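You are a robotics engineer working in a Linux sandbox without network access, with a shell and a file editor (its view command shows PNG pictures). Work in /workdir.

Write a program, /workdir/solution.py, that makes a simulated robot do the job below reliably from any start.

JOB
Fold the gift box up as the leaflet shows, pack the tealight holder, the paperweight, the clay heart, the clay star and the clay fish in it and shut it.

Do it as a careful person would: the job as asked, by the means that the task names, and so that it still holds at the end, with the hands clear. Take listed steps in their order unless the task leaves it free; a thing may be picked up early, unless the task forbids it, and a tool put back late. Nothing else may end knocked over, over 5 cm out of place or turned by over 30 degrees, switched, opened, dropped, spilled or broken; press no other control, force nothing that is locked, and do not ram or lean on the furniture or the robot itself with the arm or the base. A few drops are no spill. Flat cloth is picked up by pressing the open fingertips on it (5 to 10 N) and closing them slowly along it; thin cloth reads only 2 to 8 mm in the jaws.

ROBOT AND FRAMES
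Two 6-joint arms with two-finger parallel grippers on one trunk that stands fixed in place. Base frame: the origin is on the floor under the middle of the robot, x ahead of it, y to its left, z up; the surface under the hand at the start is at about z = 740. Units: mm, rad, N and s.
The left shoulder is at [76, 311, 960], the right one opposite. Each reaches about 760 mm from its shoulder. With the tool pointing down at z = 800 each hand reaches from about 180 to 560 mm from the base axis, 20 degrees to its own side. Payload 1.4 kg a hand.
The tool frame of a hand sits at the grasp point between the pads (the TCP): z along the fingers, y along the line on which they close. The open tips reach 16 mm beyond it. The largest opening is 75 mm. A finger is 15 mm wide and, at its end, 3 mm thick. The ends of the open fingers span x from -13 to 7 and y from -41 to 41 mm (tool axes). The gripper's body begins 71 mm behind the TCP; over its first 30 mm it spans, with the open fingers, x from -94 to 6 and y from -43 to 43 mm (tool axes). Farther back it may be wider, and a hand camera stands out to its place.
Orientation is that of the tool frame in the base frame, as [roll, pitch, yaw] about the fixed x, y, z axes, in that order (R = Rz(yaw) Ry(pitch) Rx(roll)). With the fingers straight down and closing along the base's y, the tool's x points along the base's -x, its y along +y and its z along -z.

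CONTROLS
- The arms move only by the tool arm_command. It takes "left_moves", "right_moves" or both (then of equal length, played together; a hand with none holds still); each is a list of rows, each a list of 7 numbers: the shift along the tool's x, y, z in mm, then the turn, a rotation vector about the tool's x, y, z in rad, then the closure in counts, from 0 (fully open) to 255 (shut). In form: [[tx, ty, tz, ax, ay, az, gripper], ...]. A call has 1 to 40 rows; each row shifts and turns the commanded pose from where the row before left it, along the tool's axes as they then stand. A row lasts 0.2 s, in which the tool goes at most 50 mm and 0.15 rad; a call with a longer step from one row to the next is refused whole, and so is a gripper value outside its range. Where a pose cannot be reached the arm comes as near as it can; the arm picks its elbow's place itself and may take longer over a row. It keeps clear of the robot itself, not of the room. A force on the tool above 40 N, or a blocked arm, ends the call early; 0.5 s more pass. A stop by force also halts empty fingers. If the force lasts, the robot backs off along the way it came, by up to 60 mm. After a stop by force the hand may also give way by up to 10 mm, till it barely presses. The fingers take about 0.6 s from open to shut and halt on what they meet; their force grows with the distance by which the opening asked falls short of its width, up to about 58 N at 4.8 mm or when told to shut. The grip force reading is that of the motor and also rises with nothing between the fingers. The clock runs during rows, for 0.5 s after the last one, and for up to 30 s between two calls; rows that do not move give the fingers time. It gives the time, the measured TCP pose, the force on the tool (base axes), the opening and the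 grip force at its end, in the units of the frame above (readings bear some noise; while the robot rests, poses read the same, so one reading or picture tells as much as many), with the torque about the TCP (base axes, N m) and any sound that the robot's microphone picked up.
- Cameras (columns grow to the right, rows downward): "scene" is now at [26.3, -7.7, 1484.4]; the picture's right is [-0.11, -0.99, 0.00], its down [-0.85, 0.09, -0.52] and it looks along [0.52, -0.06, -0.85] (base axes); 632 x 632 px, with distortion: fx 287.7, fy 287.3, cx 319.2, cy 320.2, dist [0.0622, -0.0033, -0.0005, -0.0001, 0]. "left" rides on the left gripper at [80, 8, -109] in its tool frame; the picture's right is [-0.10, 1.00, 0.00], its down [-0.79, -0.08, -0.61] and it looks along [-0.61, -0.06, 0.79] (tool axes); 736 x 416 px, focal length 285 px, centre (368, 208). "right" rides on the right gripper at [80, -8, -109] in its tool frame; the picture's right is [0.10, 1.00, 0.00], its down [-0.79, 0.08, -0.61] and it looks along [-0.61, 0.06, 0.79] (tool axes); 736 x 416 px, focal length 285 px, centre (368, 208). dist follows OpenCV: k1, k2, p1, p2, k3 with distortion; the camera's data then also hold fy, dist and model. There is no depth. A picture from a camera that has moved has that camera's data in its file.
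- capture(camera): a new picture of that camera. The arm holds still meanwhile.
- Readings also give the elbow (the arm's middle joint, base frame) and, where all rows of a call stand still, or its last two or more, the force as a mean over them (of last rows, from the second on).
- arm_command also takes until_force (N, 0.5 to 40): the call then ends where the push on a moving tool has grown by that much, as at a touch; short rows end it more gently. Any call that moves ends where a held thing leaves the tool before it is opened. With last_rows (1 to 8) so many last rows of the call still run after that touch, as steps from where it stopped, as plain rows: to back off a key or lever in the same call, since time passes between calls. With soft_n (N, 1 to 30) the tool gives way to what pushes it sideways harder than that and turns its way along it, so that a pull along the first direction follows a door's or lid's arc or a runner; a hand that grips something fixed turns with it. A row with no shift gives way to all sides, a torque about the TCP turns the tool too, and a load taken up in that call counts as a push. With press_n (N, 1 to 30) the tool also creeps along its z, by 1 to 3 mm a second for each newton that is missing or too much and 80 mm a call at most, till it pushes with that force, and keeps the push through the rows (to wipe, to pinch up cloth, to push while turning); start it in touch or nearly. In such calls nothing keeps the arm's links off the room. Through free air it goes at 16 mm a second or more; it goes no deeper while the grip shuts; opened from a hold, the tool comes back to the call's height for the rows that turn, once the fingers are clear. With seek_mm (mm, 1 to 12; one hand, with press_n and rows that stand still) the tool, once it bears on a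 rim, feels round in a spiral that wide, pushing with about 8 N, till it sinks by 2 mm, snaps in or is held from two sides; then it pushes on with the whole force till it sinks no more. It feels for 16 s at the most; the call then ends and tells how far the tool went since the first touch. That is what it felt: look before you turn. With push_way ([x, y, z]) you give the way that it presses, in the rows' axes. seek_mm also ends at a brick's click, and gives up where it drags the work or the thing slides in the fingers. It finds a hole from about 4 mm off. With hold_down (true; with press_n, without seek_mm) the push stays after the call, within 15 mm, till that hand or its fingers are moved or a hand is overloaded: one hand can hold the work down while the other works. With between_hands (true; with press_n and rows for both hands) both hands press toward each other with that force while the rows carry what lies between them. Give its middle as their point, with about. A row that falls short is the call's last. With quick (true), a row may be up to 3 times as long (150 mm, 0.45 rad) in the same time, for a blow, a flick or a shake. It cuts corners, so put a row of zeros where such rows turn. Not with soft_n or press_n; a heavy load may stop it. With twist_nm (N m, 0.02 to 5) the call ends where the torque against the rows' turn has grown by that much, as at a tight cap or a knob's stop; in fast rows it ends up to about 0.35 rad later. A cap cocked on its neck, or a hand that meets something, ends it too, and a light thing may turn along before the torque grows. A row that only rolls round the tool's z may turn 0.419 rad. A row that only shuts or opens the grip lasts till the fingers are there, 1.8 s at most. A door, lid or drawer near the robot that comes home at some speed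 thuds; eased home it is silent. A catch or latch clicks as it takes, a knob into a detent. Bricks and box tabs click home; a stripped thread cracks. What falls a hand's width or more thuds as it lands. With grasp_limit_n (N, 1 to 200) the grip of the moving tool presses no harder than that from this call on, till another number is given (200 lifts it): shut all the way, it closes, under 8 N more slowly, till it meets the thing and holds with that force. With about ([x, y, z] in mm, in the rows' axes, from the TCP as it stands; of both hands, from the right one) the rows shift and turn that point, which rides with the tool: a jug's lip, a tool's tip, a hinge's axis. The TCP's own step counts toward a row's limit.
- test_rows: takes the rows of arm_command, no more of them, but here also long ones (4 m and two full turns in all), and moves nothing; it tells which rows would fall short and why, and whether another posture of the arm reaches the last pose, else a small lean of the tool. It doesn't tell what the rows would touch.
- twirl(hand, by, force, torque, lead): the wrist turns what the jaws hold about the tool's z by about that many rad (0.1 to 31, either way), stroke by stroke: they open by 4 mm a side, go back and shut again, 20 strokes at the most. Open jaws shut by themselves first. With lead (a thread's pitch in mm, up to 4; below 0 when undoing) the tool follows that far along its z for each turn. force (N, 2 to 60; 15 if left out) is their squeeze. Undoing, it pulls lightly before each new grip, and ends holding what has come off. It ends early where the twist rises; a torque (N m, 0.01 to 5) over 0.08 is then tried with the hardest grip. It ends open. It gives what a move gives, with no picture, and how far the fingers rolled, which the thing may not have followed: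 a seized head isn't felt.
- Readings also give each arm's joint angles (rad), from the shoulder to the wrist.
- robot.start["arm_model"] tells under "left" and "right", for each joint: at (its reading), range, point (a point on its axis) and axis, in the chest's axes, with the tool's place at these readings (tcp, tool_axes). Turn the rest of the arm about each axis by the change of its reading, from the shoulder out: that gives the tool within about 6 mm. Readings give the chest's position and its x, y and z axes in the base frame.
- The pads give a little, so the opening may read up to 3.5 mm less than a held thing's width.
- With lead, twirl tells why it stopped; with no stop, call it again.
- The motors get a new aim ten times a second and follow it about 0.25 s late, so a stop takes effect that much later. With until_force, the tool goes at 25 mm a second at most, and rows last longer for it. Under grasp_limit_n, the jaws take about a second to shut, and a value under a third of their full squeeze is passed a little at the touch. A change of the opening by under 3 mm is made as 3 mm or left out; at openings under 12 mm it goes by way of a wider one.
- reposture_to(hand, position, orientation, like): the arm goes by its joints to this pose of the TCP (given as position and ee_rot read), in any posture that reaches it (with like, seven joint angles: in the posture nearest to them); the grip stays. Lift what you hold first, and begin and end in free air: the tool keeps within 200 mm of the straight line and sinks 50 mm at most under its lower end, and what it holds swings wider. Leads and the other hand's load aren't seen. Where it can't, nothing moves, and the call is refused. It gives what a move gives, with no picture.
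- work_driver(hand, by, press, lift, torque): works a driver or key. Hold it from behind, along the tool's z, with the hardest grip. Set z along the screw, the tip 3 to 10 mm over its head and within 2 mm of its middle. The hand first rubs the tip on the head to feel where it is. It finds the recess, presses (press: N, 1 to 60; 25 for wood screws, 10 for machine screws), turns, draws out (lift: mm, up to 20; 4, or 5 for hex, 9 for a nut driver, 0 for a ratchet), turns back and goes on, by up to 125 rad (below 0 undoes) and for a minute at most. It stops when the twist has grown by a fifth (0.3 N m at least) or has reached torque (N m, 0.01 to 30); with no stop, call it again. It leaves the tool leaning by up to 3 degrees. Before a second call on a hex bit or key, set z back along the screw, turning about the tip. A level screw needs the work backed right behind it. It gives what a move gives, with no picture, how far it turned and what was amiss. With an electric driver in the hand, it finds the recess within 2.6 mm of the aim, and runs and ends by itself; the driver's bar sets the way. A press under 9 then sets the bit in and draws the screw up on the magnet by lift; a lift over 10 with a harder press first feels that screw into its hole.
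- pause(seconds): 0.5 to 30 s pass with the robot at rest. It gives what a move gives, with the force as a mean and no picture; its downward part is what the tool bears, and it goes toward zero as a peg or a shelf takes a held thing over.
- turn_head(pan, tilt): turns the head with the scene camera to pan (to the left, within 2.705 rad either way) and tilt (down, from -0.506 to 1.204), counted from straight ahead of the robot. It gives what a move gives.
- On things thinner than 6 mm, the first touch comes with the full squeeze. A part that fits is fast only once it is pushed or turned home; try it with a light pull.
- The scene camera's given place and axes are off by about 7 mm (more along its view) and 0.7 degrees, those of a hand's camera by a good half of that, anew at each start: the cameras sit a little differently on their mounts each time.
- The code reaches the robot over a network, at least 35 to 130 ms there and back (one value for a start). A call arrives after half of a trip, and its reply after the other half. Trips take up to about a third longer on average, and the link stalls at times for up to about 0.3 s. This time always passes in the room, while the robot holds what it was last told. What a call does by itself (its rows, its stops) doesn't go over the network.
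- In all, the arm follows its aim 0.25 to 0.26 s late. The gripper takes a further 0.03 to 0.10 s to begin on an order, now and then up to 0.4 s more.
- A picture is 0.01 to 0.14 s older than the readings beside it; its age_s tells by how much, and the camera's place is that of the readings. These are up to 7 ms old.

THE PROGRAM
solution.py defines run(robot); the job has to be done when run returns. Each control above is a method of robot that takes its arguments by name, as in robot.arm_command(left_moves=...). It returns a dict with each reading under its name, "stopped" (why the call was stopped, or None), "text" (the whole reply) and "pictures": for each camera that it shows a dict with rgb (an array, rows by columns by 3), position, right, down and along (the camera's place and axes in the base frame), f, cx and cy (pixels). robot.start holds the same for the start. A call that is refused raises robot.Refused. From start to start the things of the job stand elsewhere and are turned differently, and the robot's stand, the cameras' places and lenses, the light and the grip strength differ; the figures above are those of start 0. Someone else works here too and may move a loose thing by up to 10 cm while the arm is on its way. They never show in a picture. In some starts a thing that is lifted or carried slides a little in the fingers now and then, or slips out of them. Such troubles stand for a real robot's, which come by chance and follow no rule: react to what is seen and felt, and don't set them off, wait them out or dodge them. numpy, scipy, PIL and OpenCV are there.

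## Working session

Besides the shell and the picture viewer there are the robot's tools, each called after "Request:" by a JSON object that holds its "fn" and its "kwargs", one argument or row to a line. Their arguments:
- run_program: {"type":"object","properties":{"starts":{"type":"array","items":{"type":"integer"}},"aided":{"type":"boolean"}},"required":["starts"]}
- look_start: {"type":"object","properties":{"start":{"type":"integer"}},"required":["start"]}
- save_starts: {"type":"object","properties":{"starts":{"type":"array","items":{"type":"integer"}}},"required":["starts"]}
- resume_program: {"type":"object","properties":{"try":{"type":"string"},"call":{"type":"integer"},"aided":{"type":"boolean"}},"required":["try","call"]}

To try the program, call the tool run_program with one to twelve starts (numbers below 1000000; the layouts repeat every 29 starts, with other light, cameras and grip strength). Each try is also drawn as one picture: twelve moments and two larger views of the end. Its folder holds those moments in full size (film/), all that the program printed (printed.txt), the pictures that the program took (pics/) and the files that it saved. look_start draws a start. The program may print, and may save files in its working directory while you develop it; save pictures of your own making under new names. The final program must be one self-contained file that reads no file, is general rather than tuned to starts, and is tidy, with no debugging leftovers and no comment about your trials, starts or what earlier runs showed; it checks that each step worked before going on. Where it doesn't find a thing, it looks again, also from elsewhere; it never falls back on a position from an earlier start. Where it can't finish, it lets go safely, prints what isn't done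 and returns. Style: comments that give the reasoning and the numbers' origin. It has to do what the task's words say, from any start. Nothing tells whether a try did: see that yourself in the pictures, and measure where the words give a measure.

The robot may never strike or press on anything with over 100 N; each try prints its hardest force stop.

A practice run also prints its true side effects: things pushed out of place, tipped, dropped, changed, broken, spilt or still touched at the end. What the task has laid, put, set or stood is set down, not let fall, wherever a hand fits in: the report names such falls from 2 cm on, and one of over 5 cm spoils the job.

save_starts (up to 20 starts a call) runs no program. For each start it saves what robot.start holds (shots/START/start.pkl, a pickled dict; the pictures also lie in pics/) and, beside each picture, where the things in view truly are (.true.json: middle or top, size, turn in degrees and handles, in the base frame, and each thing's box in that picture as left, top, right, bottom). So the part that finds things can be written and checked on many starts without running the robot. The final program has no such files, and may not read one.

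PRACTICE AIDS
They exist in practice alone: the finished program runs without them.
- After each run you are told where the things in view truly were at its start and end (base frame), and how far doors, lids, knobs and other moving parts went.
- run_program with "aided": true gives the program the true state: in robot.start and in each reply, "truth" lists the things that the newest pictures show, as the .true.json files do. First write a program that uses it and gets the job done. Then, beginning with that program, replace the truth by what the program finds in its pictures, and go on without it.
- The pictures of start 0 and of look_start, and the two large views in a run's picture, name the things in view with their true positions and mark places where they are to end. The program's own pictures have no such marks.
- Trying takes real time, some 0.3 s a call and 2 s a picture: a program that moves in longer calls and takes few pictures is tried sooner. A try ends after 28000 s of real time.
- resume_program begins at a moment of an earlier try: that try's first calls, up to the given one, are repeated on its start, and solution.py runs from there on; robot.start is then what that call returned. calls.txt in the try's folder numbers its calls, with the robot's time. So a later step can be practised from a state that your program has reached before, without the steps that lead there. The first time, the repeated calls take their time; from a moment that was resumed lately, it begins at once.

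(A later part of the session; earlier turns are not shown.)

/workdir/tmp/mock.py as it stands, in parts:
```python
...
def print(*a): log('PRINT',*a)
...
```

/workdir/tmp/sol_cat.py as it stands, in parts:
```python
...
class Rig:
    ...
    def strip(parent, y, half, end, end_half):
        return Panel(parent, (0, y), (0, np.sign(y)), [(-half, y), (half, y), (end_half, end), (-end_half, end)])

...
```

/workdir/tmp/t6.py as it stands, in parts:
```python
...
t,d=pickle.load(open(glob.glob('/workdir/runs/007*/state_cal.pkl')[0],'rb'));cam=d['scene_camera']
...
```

Request:
{"fn": "run_program", "kwargs": {
  "starts": [18],
  "aided": true
}}

```text
start 18: the program ran to its end; ended at 82 s after 58 calls; force stops 0; side effects: none; picture: runs/077_start18/film.png
truly, at the start (base frame, mm): gift box middle [412.0, 99.0, 741.0], turned -178.0 degrees; tealight holder middle [312.0, -414.0, 749.0], turned 127.0 degrees; gift box inside top [412.0, 97.0, 743.0], turned -178.0 degrees; paperweight middle [535.0, -299.0, 749.0], turned -63.0 degrees; clay heart middle [388.0, 496.0, 748.0], turned 177.0 degrees; clay star middle [292.0, 346.0, 748.0], turned -171.0 degrees; clay fish middle [554.0, 331.0, 748.0], turned 111.0 degrees; gift box right lid wing middle [307.0, -127.0, 741.0], turned to 0.0 degrees (shut 90.0, open 0.0); gift box right back ear middle [294.0, -17.0, 741.0], turned to 0.0 degrees (shut 90.0, open 0.0); gift box lid middle [419.0, -121.0, 741.0], turned to 0.0 degrees (shut 90.0, open 0.0); gift box back wall middle [416.0, -14.0, 741.0], turned to -0.0 degrees (shut 90.0, open 0.0); gift box lid flap middle [422.0, -223.0, 741.0], turned to 0.0 degrees (shut 90.0, open 0.0); gift box right side middle [290.0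, 95.0, 741.0], turned to 0.0 degrees (shut 90.0, open 0.0); gift box left lid wing middle [531.0, -120.0, 741.0], turned to 0.0 degrees (shut 90.0, open 0.0); gift box left back ear middle [538.0, -9.0, 741.0], turned to 0.0 degrees (shut 90.0, open 0.0); gift box left side middle [534.0, 102.0, 741.0], turned to 0.0 degrees (shut 90.0, open 0.0)
truly, at the end (base frame, mm): gift box middle [512.0, 66.0, 741.0], turned 175.0 degrees; tealight holder middle [312.0, -414.0, 749.0], turned 127.0 degrees; gift box inside top [512.0, 65.0, 743.0], turned 175.0 degrees; paperweight middle [537.0, -303.0, 749.0], turned -69.0 degrees; clay heart middle [388.0, 496.0, 748.0], turned 177.0 degrees; clay star middle [292.0, 346.0, 748.0], turned -171.0 degrees; clay fish middle [554.0, 331.0, 748.0], turned 111.0 degrees; gift box front wall middle [522.0, 178.0, 742.0], turned to 0.0 degrees (shut 90.0, open 0.0); gift box wall top middle [524.0, 207.0, 742.0], turned to -0.0 degrees (shut 90.0, open 0.0); gift box right front ear middle [400.0, 188.0, 742.0], turned to 0.0 degrees (shut 90.0, open 0.0); gift box inner wall middle [526.0, 235.0, 742.0], turned to -0.0 degrees (shut 90.0, open 0.0); gift box right side middle [391.0, 76.0, 742.0], turned to 0.1 degrees (shut 90.0, open 0.0); gift box left side middle [634.0, 56.0, 742.0], turned to 0.1 degrees (shut 90.0, open 0.0); gift box back wall middle [503.0, -46.0, 741.0], turned to -0.0 degrees (shut 90.0, open 0.0); gift box right back ear middle [381.0, -35.0, 742.0], turned to 0.2 degrees (shut 90.0, open 0.0); gift box left back ear middle [625.0, -55.0, 742.0], turned to 0.1 degrees (shut 90.0, open 0.0)
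truly, parts that move: gift box right lid wing turns from 90 (shut) to 0 (open) degrees: 0 at the start, 0 to 0 on the way, 0 at the end; gift box right back ear turns from 90 (shut) to 0 (open) degrees: 0 at the start, 0 to 0.2 on the way, 0.2 at the end; gift box lid turns from 90 (shut) to 0 (open) degrees: 0 at the start, 0 to 0 on the way, 0 at the end; gift box back wall turns from 90 (shut) to 0 (open) degrees: -0 at the start, -0 to 0.1 on the way, -0 at the end; gift box lid flap turns from 90 (shut) to 0 (open) degrees: 0 at the start, 0 to 0 on the way, 0 at the end; gift box right side turns from 90 (shut) to 0 (open) degrees: 0 at the start, 0 to 0.1 on the way, 0.1 at the end; gift box left lid wing turns from 90 (shut) to 0 (open) degrees: 0 at the start, 0 to 0 on the way, 0 at the end; gift box left back ear turns from 90 (shut) to 0 (open) degrees: 0 at the start, 0 to 0.1 on the way, 0.1 at the end
```

```bash
cd /workdir && grep -v "lead left\|hover" runs/077_start18/out.txt | cut -c1-150
```

```text
== 0 probe (call 0, 0 s, real 0, near 0)
probe {}
   f 6.0 dt 1.0 d 77 F [ 0.2  0.1 10. ]
   f 8.0 dt 1.0 d 96 F [-0.5 -1.6  9.9]
   f 10.0 dt 0.9 d 114 F [ 1.4 -0.8 13.4]
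  !! 18.8 stopped in row 2 (left hand): the arm was blocked (hand on something outside); the commanded pose is now the measured one []
  T stopped in row 2 (left hand): the arm was blocked (hand on something outside); the commanded pose is
   free [11.  -4.3 19.7]
probe {'soft_n': 30}
   f 6.0 dt 1.0 d 73 F [ 0.   1.3 13.1]
   f 8.0 dt 1.0 d 92 F [ 1.2 -0.2 14.5]
  !! 27.9 stopped in row 2 (left hand): the arm was blocked (hand on something outside); the commanded pose is now the measured one []
  T stopped in row 2 (left hand): the arm was blocked (hand on something outside); the commanded pose is
   free [10.9 -3.  18.1]
probe {'until_force': 40}
   f 6.0 dt 1.2 d 73 F [-2.2  1.1 14.5]
   f 8.0 dt 1.6 d 92 F [ 0.3 -0.4 14.2]
  !! 38.4 stopped in row 2 (left hand): the arm was blocked (hand on something outside); the commanded pose is now the measured one []
  T stopped in row 2 (left hand): the arm was blocked (hand on something outside); the commanded pose is
   free [12.  -2.8 19.5]
probe {'twist_nm': 5}
   f 6.0 dt 1.0 d 72 F [-1.4 -0.4 15.1]
   f 8.0 dt 1.0 d 91 F [-1.5 -0.3 15.4]
  !! 47.5 stopped in row 2 (left hand): the arm was blocked (hand on something outside); the commanded pose is now the measured one []
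  T stopped in row 2 (left hand): the arm was blocked (hand on something outside); the commanded pose is
   free [11.4 -3.6 17.2]
probe {'quick': True}
   f 6.0 dt 1.0 d 72 F [-2.9  0.9 15.6]
   f 8.0 dt 0.9 d 91 F [-0.7  0.7 16.9]
   f 10.0 dt 1.0 d 108 F [-0.7 -1.3 17.1]
  !! 57.5 stopped in row 2 (left hand): the arm was blocked (hand on something outside); the commanded pose is now the measured one []
  T stopped in row 2 (left hand): the arm was blocked (hand on something outside); the commanded pose is
   free [10.6 -3.6 17.8]
probe {'press_n': 1, 'push_way': [0, 1, 0]}
   f 6.0 dt 1.0 d 72 F [-5.2  1.3 15.2]
   f 8.0 dt 1.0 d 91 F [-2.2 -0.7 15.6]
   f 10.0 dt 1.0 d 110 F [-3.6  0.5 18.3]
   f 12.0 dt 1.0 d 129 F [-3.4  0.9 19.7]
   f 14.0 dt 1.0 d 145 F [-2.3  0.4 21.8]
  !! 69.6 stopped in row 2 (left hand): the arm was blocked (hand on something outside); the commanded pose is now the measured one []
  T stopped in row 2 (left hand): the arm was blocked (hand on something outside); the commanded pose is
   free [ 9.3 -4.2 18.2]
probe {}
   f 6.0 dt 1.0 d 71 F [-3.1  1.3 14.6]
   f 8.0 dt 1.0 d 90 F [-2.1  0.7 16.7]
   f 10.0 dt 1.0 d 109 F [-1.7  0.3 18.1]
  !! 80.2 stopped in row 2 (left hand): the arm was blocked (hand on something outside); the commanded pose is now the measured one []
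  T stopped in row 2 (left hand): the arm was blocked (hand on something outside); the commanded pose is
   free [12.4 -2.5 17.1]
== DONE call 58 real 145
```

```bash
cd /workdir && python - <<'EOF'
import re,glob
for f in sorted(glob.glob('runs/072*/out.txt')):
    step=None; cur=[]
    for l in open(f):
        m=re.match(r'== (\d+) fold the (.*) up',l)
        if m: step=m[2]
        m=re.match(r' +follow (\d+) gain ([\d.]+) miss \[ *(\S+) +(\S+) +(\S+?) *\] slid (\S+)(.*)',l)
        if m:
            top={'flap':95}.get(step,158 if 'wing' in step else 150)
            cur.append(f"{top-3*int(m[1])}:{float(m[2]):.1f}({float(m[3]):.0f},{float(m[5]):.0f})".replace('-0,','0,').replace('-0)','0)'))
        elif cur and not l.startswith('  lead'):
            print(f[14:16].strip('/'),step,' '.join(cur[:11]), 'B' if 'blocked' in l else ''); cur=[]
EOF
```

```text
10 near side 51:1.0(2,-3) 57:1.1(3,-4) 84:1.1(0,-4) 102:0.8(-1,-3) 117:0.7(-1,-3) 129:0.6(-2,-2) 132:0.5(5,7) 135:0.6(6,6) 135:0.7(6,6) 135:0.8(5,6) 138:1.0(5,5) 
14 near side 51:1.0(3,-1) 57:1.1(3,-3) 66:1.1(1,-4) 99:1.1(0,-3) 117:0.7(-1,-4) 129:0.6(-3,-3) 138:0.5(-2,-3) 141:0.5(-2,-3) 141:0.6(-3,-2) 141:0.7(-3,-2) 144:0.8(-3,-3) 
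15 near side 48:1.0(5,-5) 51:1.1(4,-5) 60:1.2(4,-7) 102:1.2(-2,-6) 129:0.7(-7,-8) 138:0.5(-8,-8) 141:0.5(-8,-7) 141:0.6(-8,-6) 144:0.7(-7,-6) 144:0.8(-6,-6) 144:0.8(-6,-5) 
15 far side 54:1.0(-2,-3) 66:1.0(-2,-4) 78:0.9(-3,-6) 99:0.9(0,1) 120:0.7(0,0) 135:0.5(0,0) 135:0.5(-2,3) 138:0.7(-3,2) 138:0.8(-3,3) 138:0.9(-2,2) 141:1.1(-3,1) 
15 far wing 50:1.0(-3,-5) 59:1.1(-4,-5) 71:1.1(-3,-6) 101:1.1(0,0) 137:0.7(0,-1) 158:0.5(1,0) 
15 near wing 50:1.0(3,-2) 77:1.1(2,-5) 98:0.8(-1,-3) 110:0.6(0,-4) 119:0.6(-2,-2) 131:0.6(-2,-2) 134:0.5(6,6) 134:0.6(6,6) 137:0.8(6,6) 143:0.8(6,5) 158:0.9(-8,0) 
15 near wing 116:1.0(-1,-1) 146:0.5(-12,-8) 158:0.5(5,9) 
15 near wing 116:1.0(-1,-4) 149:0.5(-11,-8) 158:0.5(6,10) 
15 near wing 122:1.0(-2,-2) 152:0.5(-11,-8) 158:0.5(7,9) 
15 near wing 119:1.0(-2,-5) 149:0.5(-11,-8) 158:0.5(6,9) 
19 near side 48:1.0(2,-3) 54:1.1(2,-4) 60:1.1(2,-3) 90:1.2(0,0) 108:0.8(-1,0) 123:0.7(0,0) 135:0.6(-1,-1) 138:0.6(0,-1) 138:0.7(-1,0) 141:0.8(-1,-1) 141:0.9(-1,0) 
19 far side 57:1.0(0,-2) 69:0.9(-2,-3) 81:0.9(0,-4) 96:0.8(0,-4) 114:0.8(0,-1) 135:0.6(2,-1) 138:0.5(-2,2) 138:0.6(-2,3) 138:0.8(-2,2) 141:0.9(-2,1) 141:1.0(-2,2) B
19 far wing 53:1.0(-1,-2) 62:1.1(-2,-3) 77:1.1(0,-4) 92:0.9(-1,-2) 104:0.8(0,-1) 128:0.8(1,-1) 149:0.6(1,0) 158:0.5(2,2) 
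19 near wing 50:1.0(0,-1) 53:1.1(1,-3) 56:1.2(3,-3) B
19 near wing 68:1.0(0,1) 86:0.8(0,0) 92:0.7(0,0) 95:0.7(0,0) 98:0.8(-1,0) 107:0.9(-1,0) 119:0.9(-1,-1) 131:0.8(-1,-1) 143:0.8(-2,-2) 155:0.8(-2,-1) 
19 flap 53:1.0(0,-5) 62:1.1(0,-6) 92:1.1(0,-3) 
20 near side 51:1.0(3,-1) 60:1.1(3,-2) 84:1.1(-1,0) 99:0.8(0,0) 111:0.7(0,0) 123:0.7(-1,0) 135:0.6(0,0) 138:0.6(0,0) 141:0.7(1,-1) 141:0.8(0,0) 141:0.8(-1,0) 
22 near side 51:1.0(4,-2) 57:1.1(2,-5) 63:1.1(2,-5) 90:1.1(-1,-2) 111:0.8(-1,-2) 129:0.7(0,-2) 135:0.5(-2,-1) 138:0.6(-2,-1) 141:0.7(-1,-1) 141:0.8(-2,-1) 141:0.8(-2,0) 
22 far side 54:1.0(-1,-1) 69:1.0(0,-2) 84:0.9(0,-3) 93:0.8(0,-2) 105:0.8(0,-2) 123:0.8(2,-2) 135:0.6(2,-2) 138:0.6(1,-2) 138:0.7(2,-1) 141:0.8(1,-2) 141:0.9(2,-1) 
22 far side 120:1.0(-2,4) 138:0.5(-1,0) 141:0.5(-1,0) 141:0.6(0,0) 141:0.7(0,1) 144:0.8(-1,-1) 144:0.8(0,0) 144:0.9(0,0) 144:0.9(0,0) 144:1.0(0,0) 144:1.1(0,0) 
22 far wing 53:1.0(-2,-3) 62:1.1(-2,-4) 68:1.1(-2,-4) 92:1.1(0,-2) 110:0.8(1,-2) 140:0.7(1,-2) 158:0.5(3,0) 
22 near wing 53:1.0(1,0) 56:1.1(1,-2) 56:1.1(1,-3) 59:1.3(2,-2) 68:1.4(2,-2) 143:1.4(-34,-27) 158:0.5(15,8) 
22 near wing 89:1.0(-2,3) 101:0.6(0,0) 107:0.6(0,0) 113:0.6(0,0) 122:0.7(1,0) 131:0.7(0,0) 143:0.7(0,-1) 152:0.6(0,0) 155:0.6(0,0) 
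22 flap 50:1.0(0,-2) 62:1.1(0,-4) 83:1.1(0,-3) 95:0.8(0,-1) 
4 near side 51:1.0(2,-2) 57:1.1(3,-4) 60:1.1(1,-5) 96:1.2(0,-4) 120:0.8(-2,-6) 135:0.5(-5,-4) 138:0.5(-5,-4) 141:0.6(-5,-4) 144:0.7(-5,-5) 144:0.8(-5,-5) 141:0.8(-5,-3) 
4 far side 57:1.0(-1,-2) 69:0.9(-2,-3) 81:0.9(0,-4) 96:0.8(0,-4) 114:0.8(1,-2) 135:0.6(2,-2) 135:0.5(-4,4) 135:0.7(-4,4) 135:0.8(-3,4) 138:0.9(-4,3) 138:1.1(-3,3) B
4 far wing 50:1.0(-2,-4) 59:1.1(-3,-4) 68:1.1(-3,-6) 92:1.1(-1,-3) 110:0.8(0,-1) 140:0.7(1,0) 158:0.5(1,2) 
4 near wing 53:1.0(0,0) 56:1.1(1,-2) 59:1.1(2,-1) 62:1.2(1,-3) 68:1.4(2,-3) 140:1.4(-34,-28) 158:0.5(15,8) 
5 near side 48:1.0(3,-4) 51:1.1(4,-4) 57:1.2(3,-6) 93:1.2(1,-2) 114:0.8(-1,-2) 129:0.6(-2,-2) 135:0.5(-2,-1) 138:0.6(-2,-1) 141:0.7(-2,-1) 141:0.8(-2,-1) 144:0.8(-1,-2) 
```

```bash
cd /workdir && for s in 19 22; do echo "#### $s"; sed -n '/== 10/,$p' runs/072_start$s/out.txt | cut -c1-130 | head -30; done
```

```text
#### 19
== 10 top (call 356, 918 s, real 1433, near 28)
  plan left 42.8 20.0 [ 0.  -0.1 -1. ] (30, array([  5.2, -45. ,   4.4]))
    hold r miss [ 0.7 -1.7 -0.7] x [-0.2 -4.7 21. ] gap 0.0 38.8  
    met l miss [ 0.7  3.3 -1.4]  gap 67.7 3.6 tilt [ 0.8  0.2 -0. ] err [-1.   0.7] -0.5
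    stood l miss [ 0.6  3.1 -0.1]  gap 67.4 2.4 tilt [ 1.2 -0.2 -0.3] top=1.6 
    nip l miss [ 0.4  2.5 -0.1]  gap 65.5 11.5 tilt [ 1.2 -0.1 -0.3] 
    tipped l miss [0.2 3.6 1.8]  gap 53.0 0.0 tilt [ 0.9  0.2 -0.2] top=0.7 inner=-0.3 
    waited l miss [0.2 3.7 1.9]  gap 53.0 0.0 tilt [ 0.9  0.2 -0.2] 
TROUBLE the edge of the top slipped out of the pinch
 look 965 box [406.   41.4] 3.5 err [-0.8  0.9] -0.5 fit 0.000 
  plan left 42.3 20.0 [ 0.  -0.2 -1. ] (30, array([  5.2, -45. ,   4.4]))
    hold r miss [ 1.7 -2.9 -1. ] x [ 0.6 -3.8 21. ] gap 0.0 39.1  
    met l miss [-0.5  3.1 -1.7]  gap 67.7 3.0 tilt [ 1.   0.2 -0.1] err [-0.8  0.9] -0.5
    stood l miss [-1.   3.1  0. ]  gap 67.4 2.3 tilt [ 1.1  0.1 -0.2] 
    nip l miss [-0.9  2.6 -0. ]  gap 65.8 13.0 tilt [ 1.2  0.4 -0.2] 
    tipped l miss [-1.1  2.3  0.3]  gap 61.7 7.9 tilt [ 1.2  0.2 -0.3] inner=16.6 top=15.0 
    waited l miss [-1.1  2.3  0.3]  gap 61.7 7.5 tilt [ 1.2  0.2 -0.3] 
 look 1002 box [406.2  41.8] 3.4 err [-0.6  1.4] -0.6 fit 0.000 
== 11 rakes (call 387, 1002 s, real 1571, near 49)
  rake clay star [751.3 279.7 740. ] 22.4447976016156 [ 0.8 -0.  -0.6]
    raked l miss [-2.1 -3.3 -4.5]  gap 0.0 44.1  
 look 1026 box [406.2  41.8] 3.4 err [-0.6  1.3] -0.6 fit 0.000 
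  now [656.8 285.2 740. ]
== DONE call 392 real 1600
#### 22
== 10 top (call 351, 930 s, real 1497, near 28)
  plan left 41.6 20.0 [ 0.  -0.1 -1. ] (30, array([  5.2, -45. ,   4.4]))
    hold r miss [-0.5 -0.  -1.6] x [ 1.2 -5.9 21.7] gap 0.0 41.5  
    met l miss [-0.1  3.2 -1.6]  gap 67.9 3.3 tilt [0.8 0.1 0.1] err [-0.3  0.9] 0.3
    stood l miss [-0.1  2.8  0. ]  gap 67.6 2.2 tilt [ 1.   0.1 -0. ] top=1.7 
    nip l miss [ 0.   1.9 -0.3]  gap 64.5 13.0 tilt [0.6 0.2 0. ] 
    tipped l miss [-0.2  6.3  2.5]  gap 51.2 0.1 tilt [ 1.4  0.2 -0.3] top=0.5 inner=-0.4 
    waited l miss [-0.2  6.4  2.4]  gap 51.2 0.1 tilt [ 1.5  0.2 -0.3] 
TROUBLE the edge of the top slipped out of the pinch
 look 974 box [367.5  15.3] 4.3 err [0.  1.3] 0.3 fit 0.001 
  plan left 41.1 20.0 [ 0.  -0.2 -1. ] (30, array([  5.2, -45. ,   4.4]))
    hold r miss [-0.5 -0.6 -1.9] x [ 1.7 -6.2 21.6] gap 0.0 41.4  
    met l miss [-1.1  2.9 -1.6]  gap 67.1 3.2 tilt [ 1.   0.1 -0. ] err [0.  0.3] 0.3
    stood l miss [-1.1  2.7  0.4]  gap 67.1 2.9 tilt [ 1.3  0.4 -0.1] 
    nip l miss [-0.7  2.1 -0.2]  gap 65.3 13.5 tilt [ 0.7  0.2 -0.2] 
    tipped l miss [-0.7  2.1  0.5]  gap 61.4 8.8 tilt [ 0.9  0.  -0.3] inner=16.7 top=15.0 
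    waited l miss [-0.7  2.2  0.4]  gap 61.1 8.4 tilt [ 1.   0.  -0.3] 
 look 1011 box [367.8  15.8] 4.3 err [0.3 0.9] 0.3 fit 0.001 
== 11 rakes (call 382, 1011 s, real 1640, near 49)
== DONE call 382 real 1640
```

```bash
cd /workdir && cat src/4pack.py
```

```text
# ------------------------------------------------------------------ the items

# Places on the box's floor. They keep within 79 mm of the middle across, for the lid's wings,
# and leave a lane at the front for the finger that holds the box down.
SLOTS = {"clay fish": (0, -33), "tealight holder": (-51, -42), "paperweight": (50, -42),
         "clay heart": (-50, 30), "clay star": (50, 30)}
GRIP = 20.0          # N; the items weigh about 1 N


def width_of(item, facing):
    """The ends (mm from its middle) of what the pads meet of an item when the tool's x has that azimuth."""
    along, across = (item.footprint @ about("z", facing)[:2, :2]).T
    across = across[np.abs(along) < 9]
    return across.min() - 1, across.max() + 1


def fits(x, y, spare=0):
    """Whether points on the box's floor leave room for the lid's wings and flap, and for the back ears."""
    return np.abs(x).max() < 85 - spare and -78 + spare < y.min() and y.max() < 73 - spare


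def item_balls(item):
    return as_balls(item.middle + np.c_[item.footprint[::9], np.full(len(item.footprint[::9]), 13)], 3)


class Packer(Station):
    def obstacles(self, name=None):
        return np.vstack([self.card_balls(), *(item_balls(item) for other, item in self.items.items() if other != name)])

    def grasps(self, name, arms):
        """Plans to take an item, best first. The jaws hold surest where it is narrowest; the hand leans,
        about the line on which they close, only to reach far."""
        item, plans, obstacles = self.items[name], [], self.obstacles(name)
        ends = {facing: width_of(item, facing) for facing in range(0, 360, 12)}
        narrowest = min(b - a for a, b in ends.values())
        for arm in arms:
            for facing, (a, b) in ends.items():
                for lean in (0, -15, 18, 35, 48) if b - a < 64 else ():
                    axes = about("z", facing) @ stance(0, lean)
                    # The fingers reach 5 mm past the item's middle and keep 3 mm off what it lies on.
                    middle = item.middle + about("z", facing) @ [0, (a + b) / 2, 8.5 + abs(lean) / 16]
                    grasp = Aim(frame(axes, middle - axes @ [0, 0, TIP_Z - 5]), min(OPEN, b - a + 18))
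                    joints, miss = arm.solve(grasp.pose)
                    if miss < .5:
                        balls = arm.balls(joints, grasp.opening)
                        margin = min(self.margin(arm, [grasp, raised(grasp, 50)]), apart(balls, obstacles) + 10)
                        dislike = .8 * max(0, b - a - narrowest - 2) + .2 * abs(lean) + abs(joints[5])
                        plans.append(Plan(margin, min(margin, 18) - dislike, arm, (grasp, b - a)))
        return sorted((plan for plan in plans if plan.margin > 3), key=lambda plan: -plan.score)

    def placing(self, name, plan, place):
        """The best Aim that sets a held item down at a place, turned about the upright; or None."""
        item, arm, (grasp, width), obstacles = self.items[name], plan.arm, plan.parts, self.obstacles(name)
        roll, options = arm.solve(grasp.pose)[0][5], []
        for degrees in range(0, 360, 10):
            motion = frame(about("z", degrees), place) @ frame(origin=-item.middle)
            aim, body = Aim(motion @ grasp.pose, min(OPEN, width + 9)), item_balls(item)
            body[:, :3] = carry(motion, body[:, :3])
            x, y, _ = carry(inv(self.box), body[:, :3]).T
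            # The fish has to lie along the box, as it is longer than its slot is wide.
            if apart(body, obstacles) < -3 or self.on_floor(place) and (not fits(x, y, 3) or name == "clay fish" and np.ptp(x) > 38):
                continue
            joints, miss = arm.solve(aim.pose)
            margin = miss < .5 and min(self.margin(arm, [aim, raised(aim, 60)]), apart(arm.balls(joints, aim.opening), obstacles) + 10)
            if margin > 3:
                options.append((min(margin, 14) - abs(joints[5] - roll) - (name == "clay fish") * np.ptp(x) / 3, degrees, aim))
        return max(options)[2] if options else None

    def slots(self, name):
        """Places in the box: the item's own and, should that be taken, the free ones next to it."""
        others = self.obstacles(name)
        spots = sorted(product(range(-54, 55, 6), range(-42, 43, 6)), key=lambda spot: norm(np.subtract(spot, SLOTS[name])))
        places = [carry(self.box, [*spot, CARD]) for spot in [SLOTS[name]] + spots]
        reach = 13 if name == "clay fish" else np.sqrt(ITEMS[name][1] / np.pi)
        places = [place for place in places if apart(as_balls([place + 13 * UP], reach), others) > -1]
        return places[:1] + places[4:40:7]

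    def free_places(self, name, arm, outline):
        """The best place on the table in easy reach, off the outline and off the other things."""
        others = np.array([item.middle for other, item in self.items.items() if other != name] + [np.zeros(3)])
        places = [np.array([x, y * arm.side, TABLE]) for x in range(270, 560, 15) for y in range(200, 580, 15)]
        places = [place for place in places if self.table.inside(place) > 50 and cdist([place], others).min() > 80
                  and self.table.off_leaflet(as_balls([place], 0)) > 100
                  and cv2.pointPolygonTest(outline, tuple(place[:2]), True) < -75]
        return sorted(places, key=lambda place: norm(place[:2] - [380, 380 * arm.side]) + .3 * norm(place - self.items[name].middle))[:1]

    def plan_move(self, name, plans, outline, boxed):
        """One of the grasps and where it leads: into the box if that is asked and can be done, else to a free place."""
        good = [plan for plan in plans[:12] if plan.score > plans[0].score - 8]
        options = list(product(self.slots(name), good)) if boxed else []
        for place, plan in options + [(place, plan) for plan in plans[:14:2] for place in self.free_places(name, plan.arm, outline)]:
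            aim = self.placing(name, plan, place)
            if aim:
                return plan, aim
        raise Trouble(f"there is no way to move the {name}")

    def rake(self, name):
        """Hooks an item that is too far away to be grasped by its far upper edge, and draws it toward the arm.
        A shut hand on its side can lean farther than an open one, and so reaches farther."""
        item, obstacles, plans = self.items[name], self.obstacles(name), []
        arm = self.left if item.middle[1] > 0 else self.right
        outward = np.degrees(np.arctan2(*(item.middle - arm.points[0])[1::-1]))
        for swing, facing, lean, past in product((0, -20, 20), (90, 270), (50, 56, 62), (15, 9)):
            axes, back = about("z", outward + swing) @ stance(facing, -lean), -about("z", outward + swing)[:, 0]
            hook = item.middle + (width_of(item, outward + swing + 90)[0] - past) * back + (ITEMS[name][0] - 7) * UP
            aims = [Aim(frame(axes, hook + way * back - axes @ TIP), 0) for way in (0, 30, 60, 95)]
            pull = [pushing(aims[0], -1.5 * UP)] + [pushing(aim, 2 * back - 1.5 * UP) for aim in aims[1:]]
            plan = self.rate(arm, [[raised(aims[0], 40), aims[0]], pull], lean / 5 + abs(swing) / 5 - past / 2)
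            room = apart(as_balls([item.middle + 13 * UP + way * back for way in (40, 60, 85)], 25), obstacles)
            plans.append(plan._replace(score=plan.score + min(0, room, apart(self.swept(arm, aims), obstacles))))
        margin, _, _, (near, pull) = max(plans, key=lambda plan: plan.score)
        log("  rake", name, item.middle, margin, near[0].pose[:3, 2])  # DEV
        if margin < 3:
            raise Trouble(f"the {name} is out of reach")
        self.travel(arm, near[0])
        # The stretched arm is slow to arrive.
        self.move(arm, near[:1] * 8 + near[1:] * 5 + pull, 7)
        note(self, "raked", arm, pull[-1])  # DEV
        self.let_go(arm)

    def shift(self, name, outline, boxed=False):
        """Takes an item into the box, or off the outline. The hand's camera checks it from just above."""
        plans = self.grasps(name, self.arms.values())
        if not plans or plans[0].margin < 8 and norm((self.items[name].middle - plans[0].arm.points[0])[:2]) > 600:
            return self.rake(name)
        plan, place = self.plan_move(name, plans, outline, boxed)
        arm = plan.arm
        for attempt in range(5):
            hover = raised(plan.parts[0], 45)._replace(opening=OPEN)
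            self.travel(arm, hover)
            before = self.items[name].middle
            item = self.find(self.view(arm), name, before)
            if item is None:
                raise Trouble(f"the {name} is no longer where it was")
            self.items[name] = item
            plan, place = self.plan_move(name, self.grasps(name, [arm]), outline, boxed)
            log("  item", name, arm.name, item.middle, (item.middle - before), round(len(item.footprint) * 2.25 / ITEMS[name][1], 2), round(plan.parts[1]), round(plan.margin), plan.parts[0].pose[:3, 2], true_item(self, name))  # DEV
            way = inv(hover.pose) @ raised(plan.parts[0], 45).pose
            if norm(way[:3, 3]) < 15 and norm(turn_of(way)) < .5 or attempt > 1 and norm(item.middle - before) < 4:
                break
        grasp, width = plan.parts
        self.travel(arm, raised(grasp, 45))
        self.move(arm, [raised(grasp, 22), grasp], 9)
        self.play({arm: [grasp._replace(opening=0)] * 5}, grasp_limit_n=GRIP)
        log("  held", arm.gap, arm.squeeze, arm.miss(grasp))  # DEV
        if not width - 14 < arm.gap < width + 8:
            self.move(arm, [grasp] * 4 + [raised(grasp, 45)], 12)
            raise Trouble(f"the jaws did not get the {name}")
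        try:
            self.move(arm, raised(grasp, 30)._replace(opening=0), 10, carrying=True)
            for _ in range(3):
                self.bring(arm, place)
                if not (boxed and self.box_moved()):
                    break
                self.travel(arm, Aim(self.rest(arm), 0), loaded=True)
                self.parked.add(arm)
                self.look()
                self.items[name] = item
                place = self.plan_move(name, [plan], self.outline(self.box), boxed)[1]
            self.set_down(arm, place)
        except Trouble:
            # An item that is still held goes back to where it was, so that it does not fall.
            if arm.opening == 0 and arm.gap > 10:
                self.bring(arm, grasp)
                self.set_down(arm, grasp)
            raise

    def bring(self, arm, place):
        self.travel(arm, raised(place, 62 if self.on_floor(place.pose[:3, 3]) else 30)._replace(opening=0), loaded=True)
        if arm.gap < 10:
            raise Trouble("the item has slipped out of the jaws")

    def set_down(self, arm, place):
        """A light push makes sure that the item stands before the jaws open."""
        down, place = pushing(place._replace(opening=0), -2 * UP), place._replace(opening=min(OPEN, arm.gap + 11))
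        self.move(arm, [raised(down, 20), down], 8, carrying=True)
        log("  down", arm.gap, arm.miss(place))  # DEV
        self.move(arm, [place] * 5 + [raised(place, 25), raised(place, 60)], 12)

    def search(self, name):
        """Looks for an item that the scene camera does not show, with the hands' cameras."""
        for arm in (self.right, self.left):
            for x, y in ((330, 440), (450, 420), (480, 200), (330, 180), (400, 0)):
                aim = Aim(frame(stance(180, -15), [x, y * arm.side, TABLE + 170]), OPEN)
                if self.margin(arm, [aim]) > 3:
                    self.travel(arm, aim)
                    item = self.find(self.view(arm), name)
                    if item:
                        self.items[name] = item
                        return
            self.park(arm)
        raise Trouble(f"the {name} is not in sight")

    def outline(self, *poses):
        """The part of the table that the blank covers at these poses."""
        return cv2.convexHull(np.vstack([carry(pose, rims(self.angles))[:, :2] for pose in poses]).astype(np.float32))

    def clear_table(self, *poses):
        """Moves the items away that lie within a finger's room of the blank at these poses."""
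        for _ in range(9):
            outline = self.outline(self.box, *poses)
            near = [name for name, item in self.items.items()
                    if cv2.pointPolygonTest(outline, tuple(item.middle[:2]), True) > -52 and not self.on_floor(item.middle)]
            if not near:
                return
            self.attempt(lambda: self.shift(near[0], outline))
        raise Trouble("the items could not be got out of the way")

    def attempt(self, action, guesses=({},)):
        """Does something and looks at what came of it."""
        try:
            action()
            self.park()
        except Trouble as trouble:
            print(f"Trouble: {trouble}")
            log("TROUBLE", trouble)  # DEV
            self.retreat()
        self.look(guesses)

    def packed(self, name):
        return name in self.items and fits(*carry(inv(self.box), item_balls(self.items[name])[:, :3]).T[:2])

    def pack(self, name):
        def action():
            if name not in self.items:
                self.search(name)
            if not self.packed(name):
                self.shift(name, self.outline(self.box), boxed=True)

        for _ in range(6):
            if self.packed(name):
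                return
            self.attempt(action)
        if not self.packed(name):
            raise Trouble(f"the {name} is not in the box")
```

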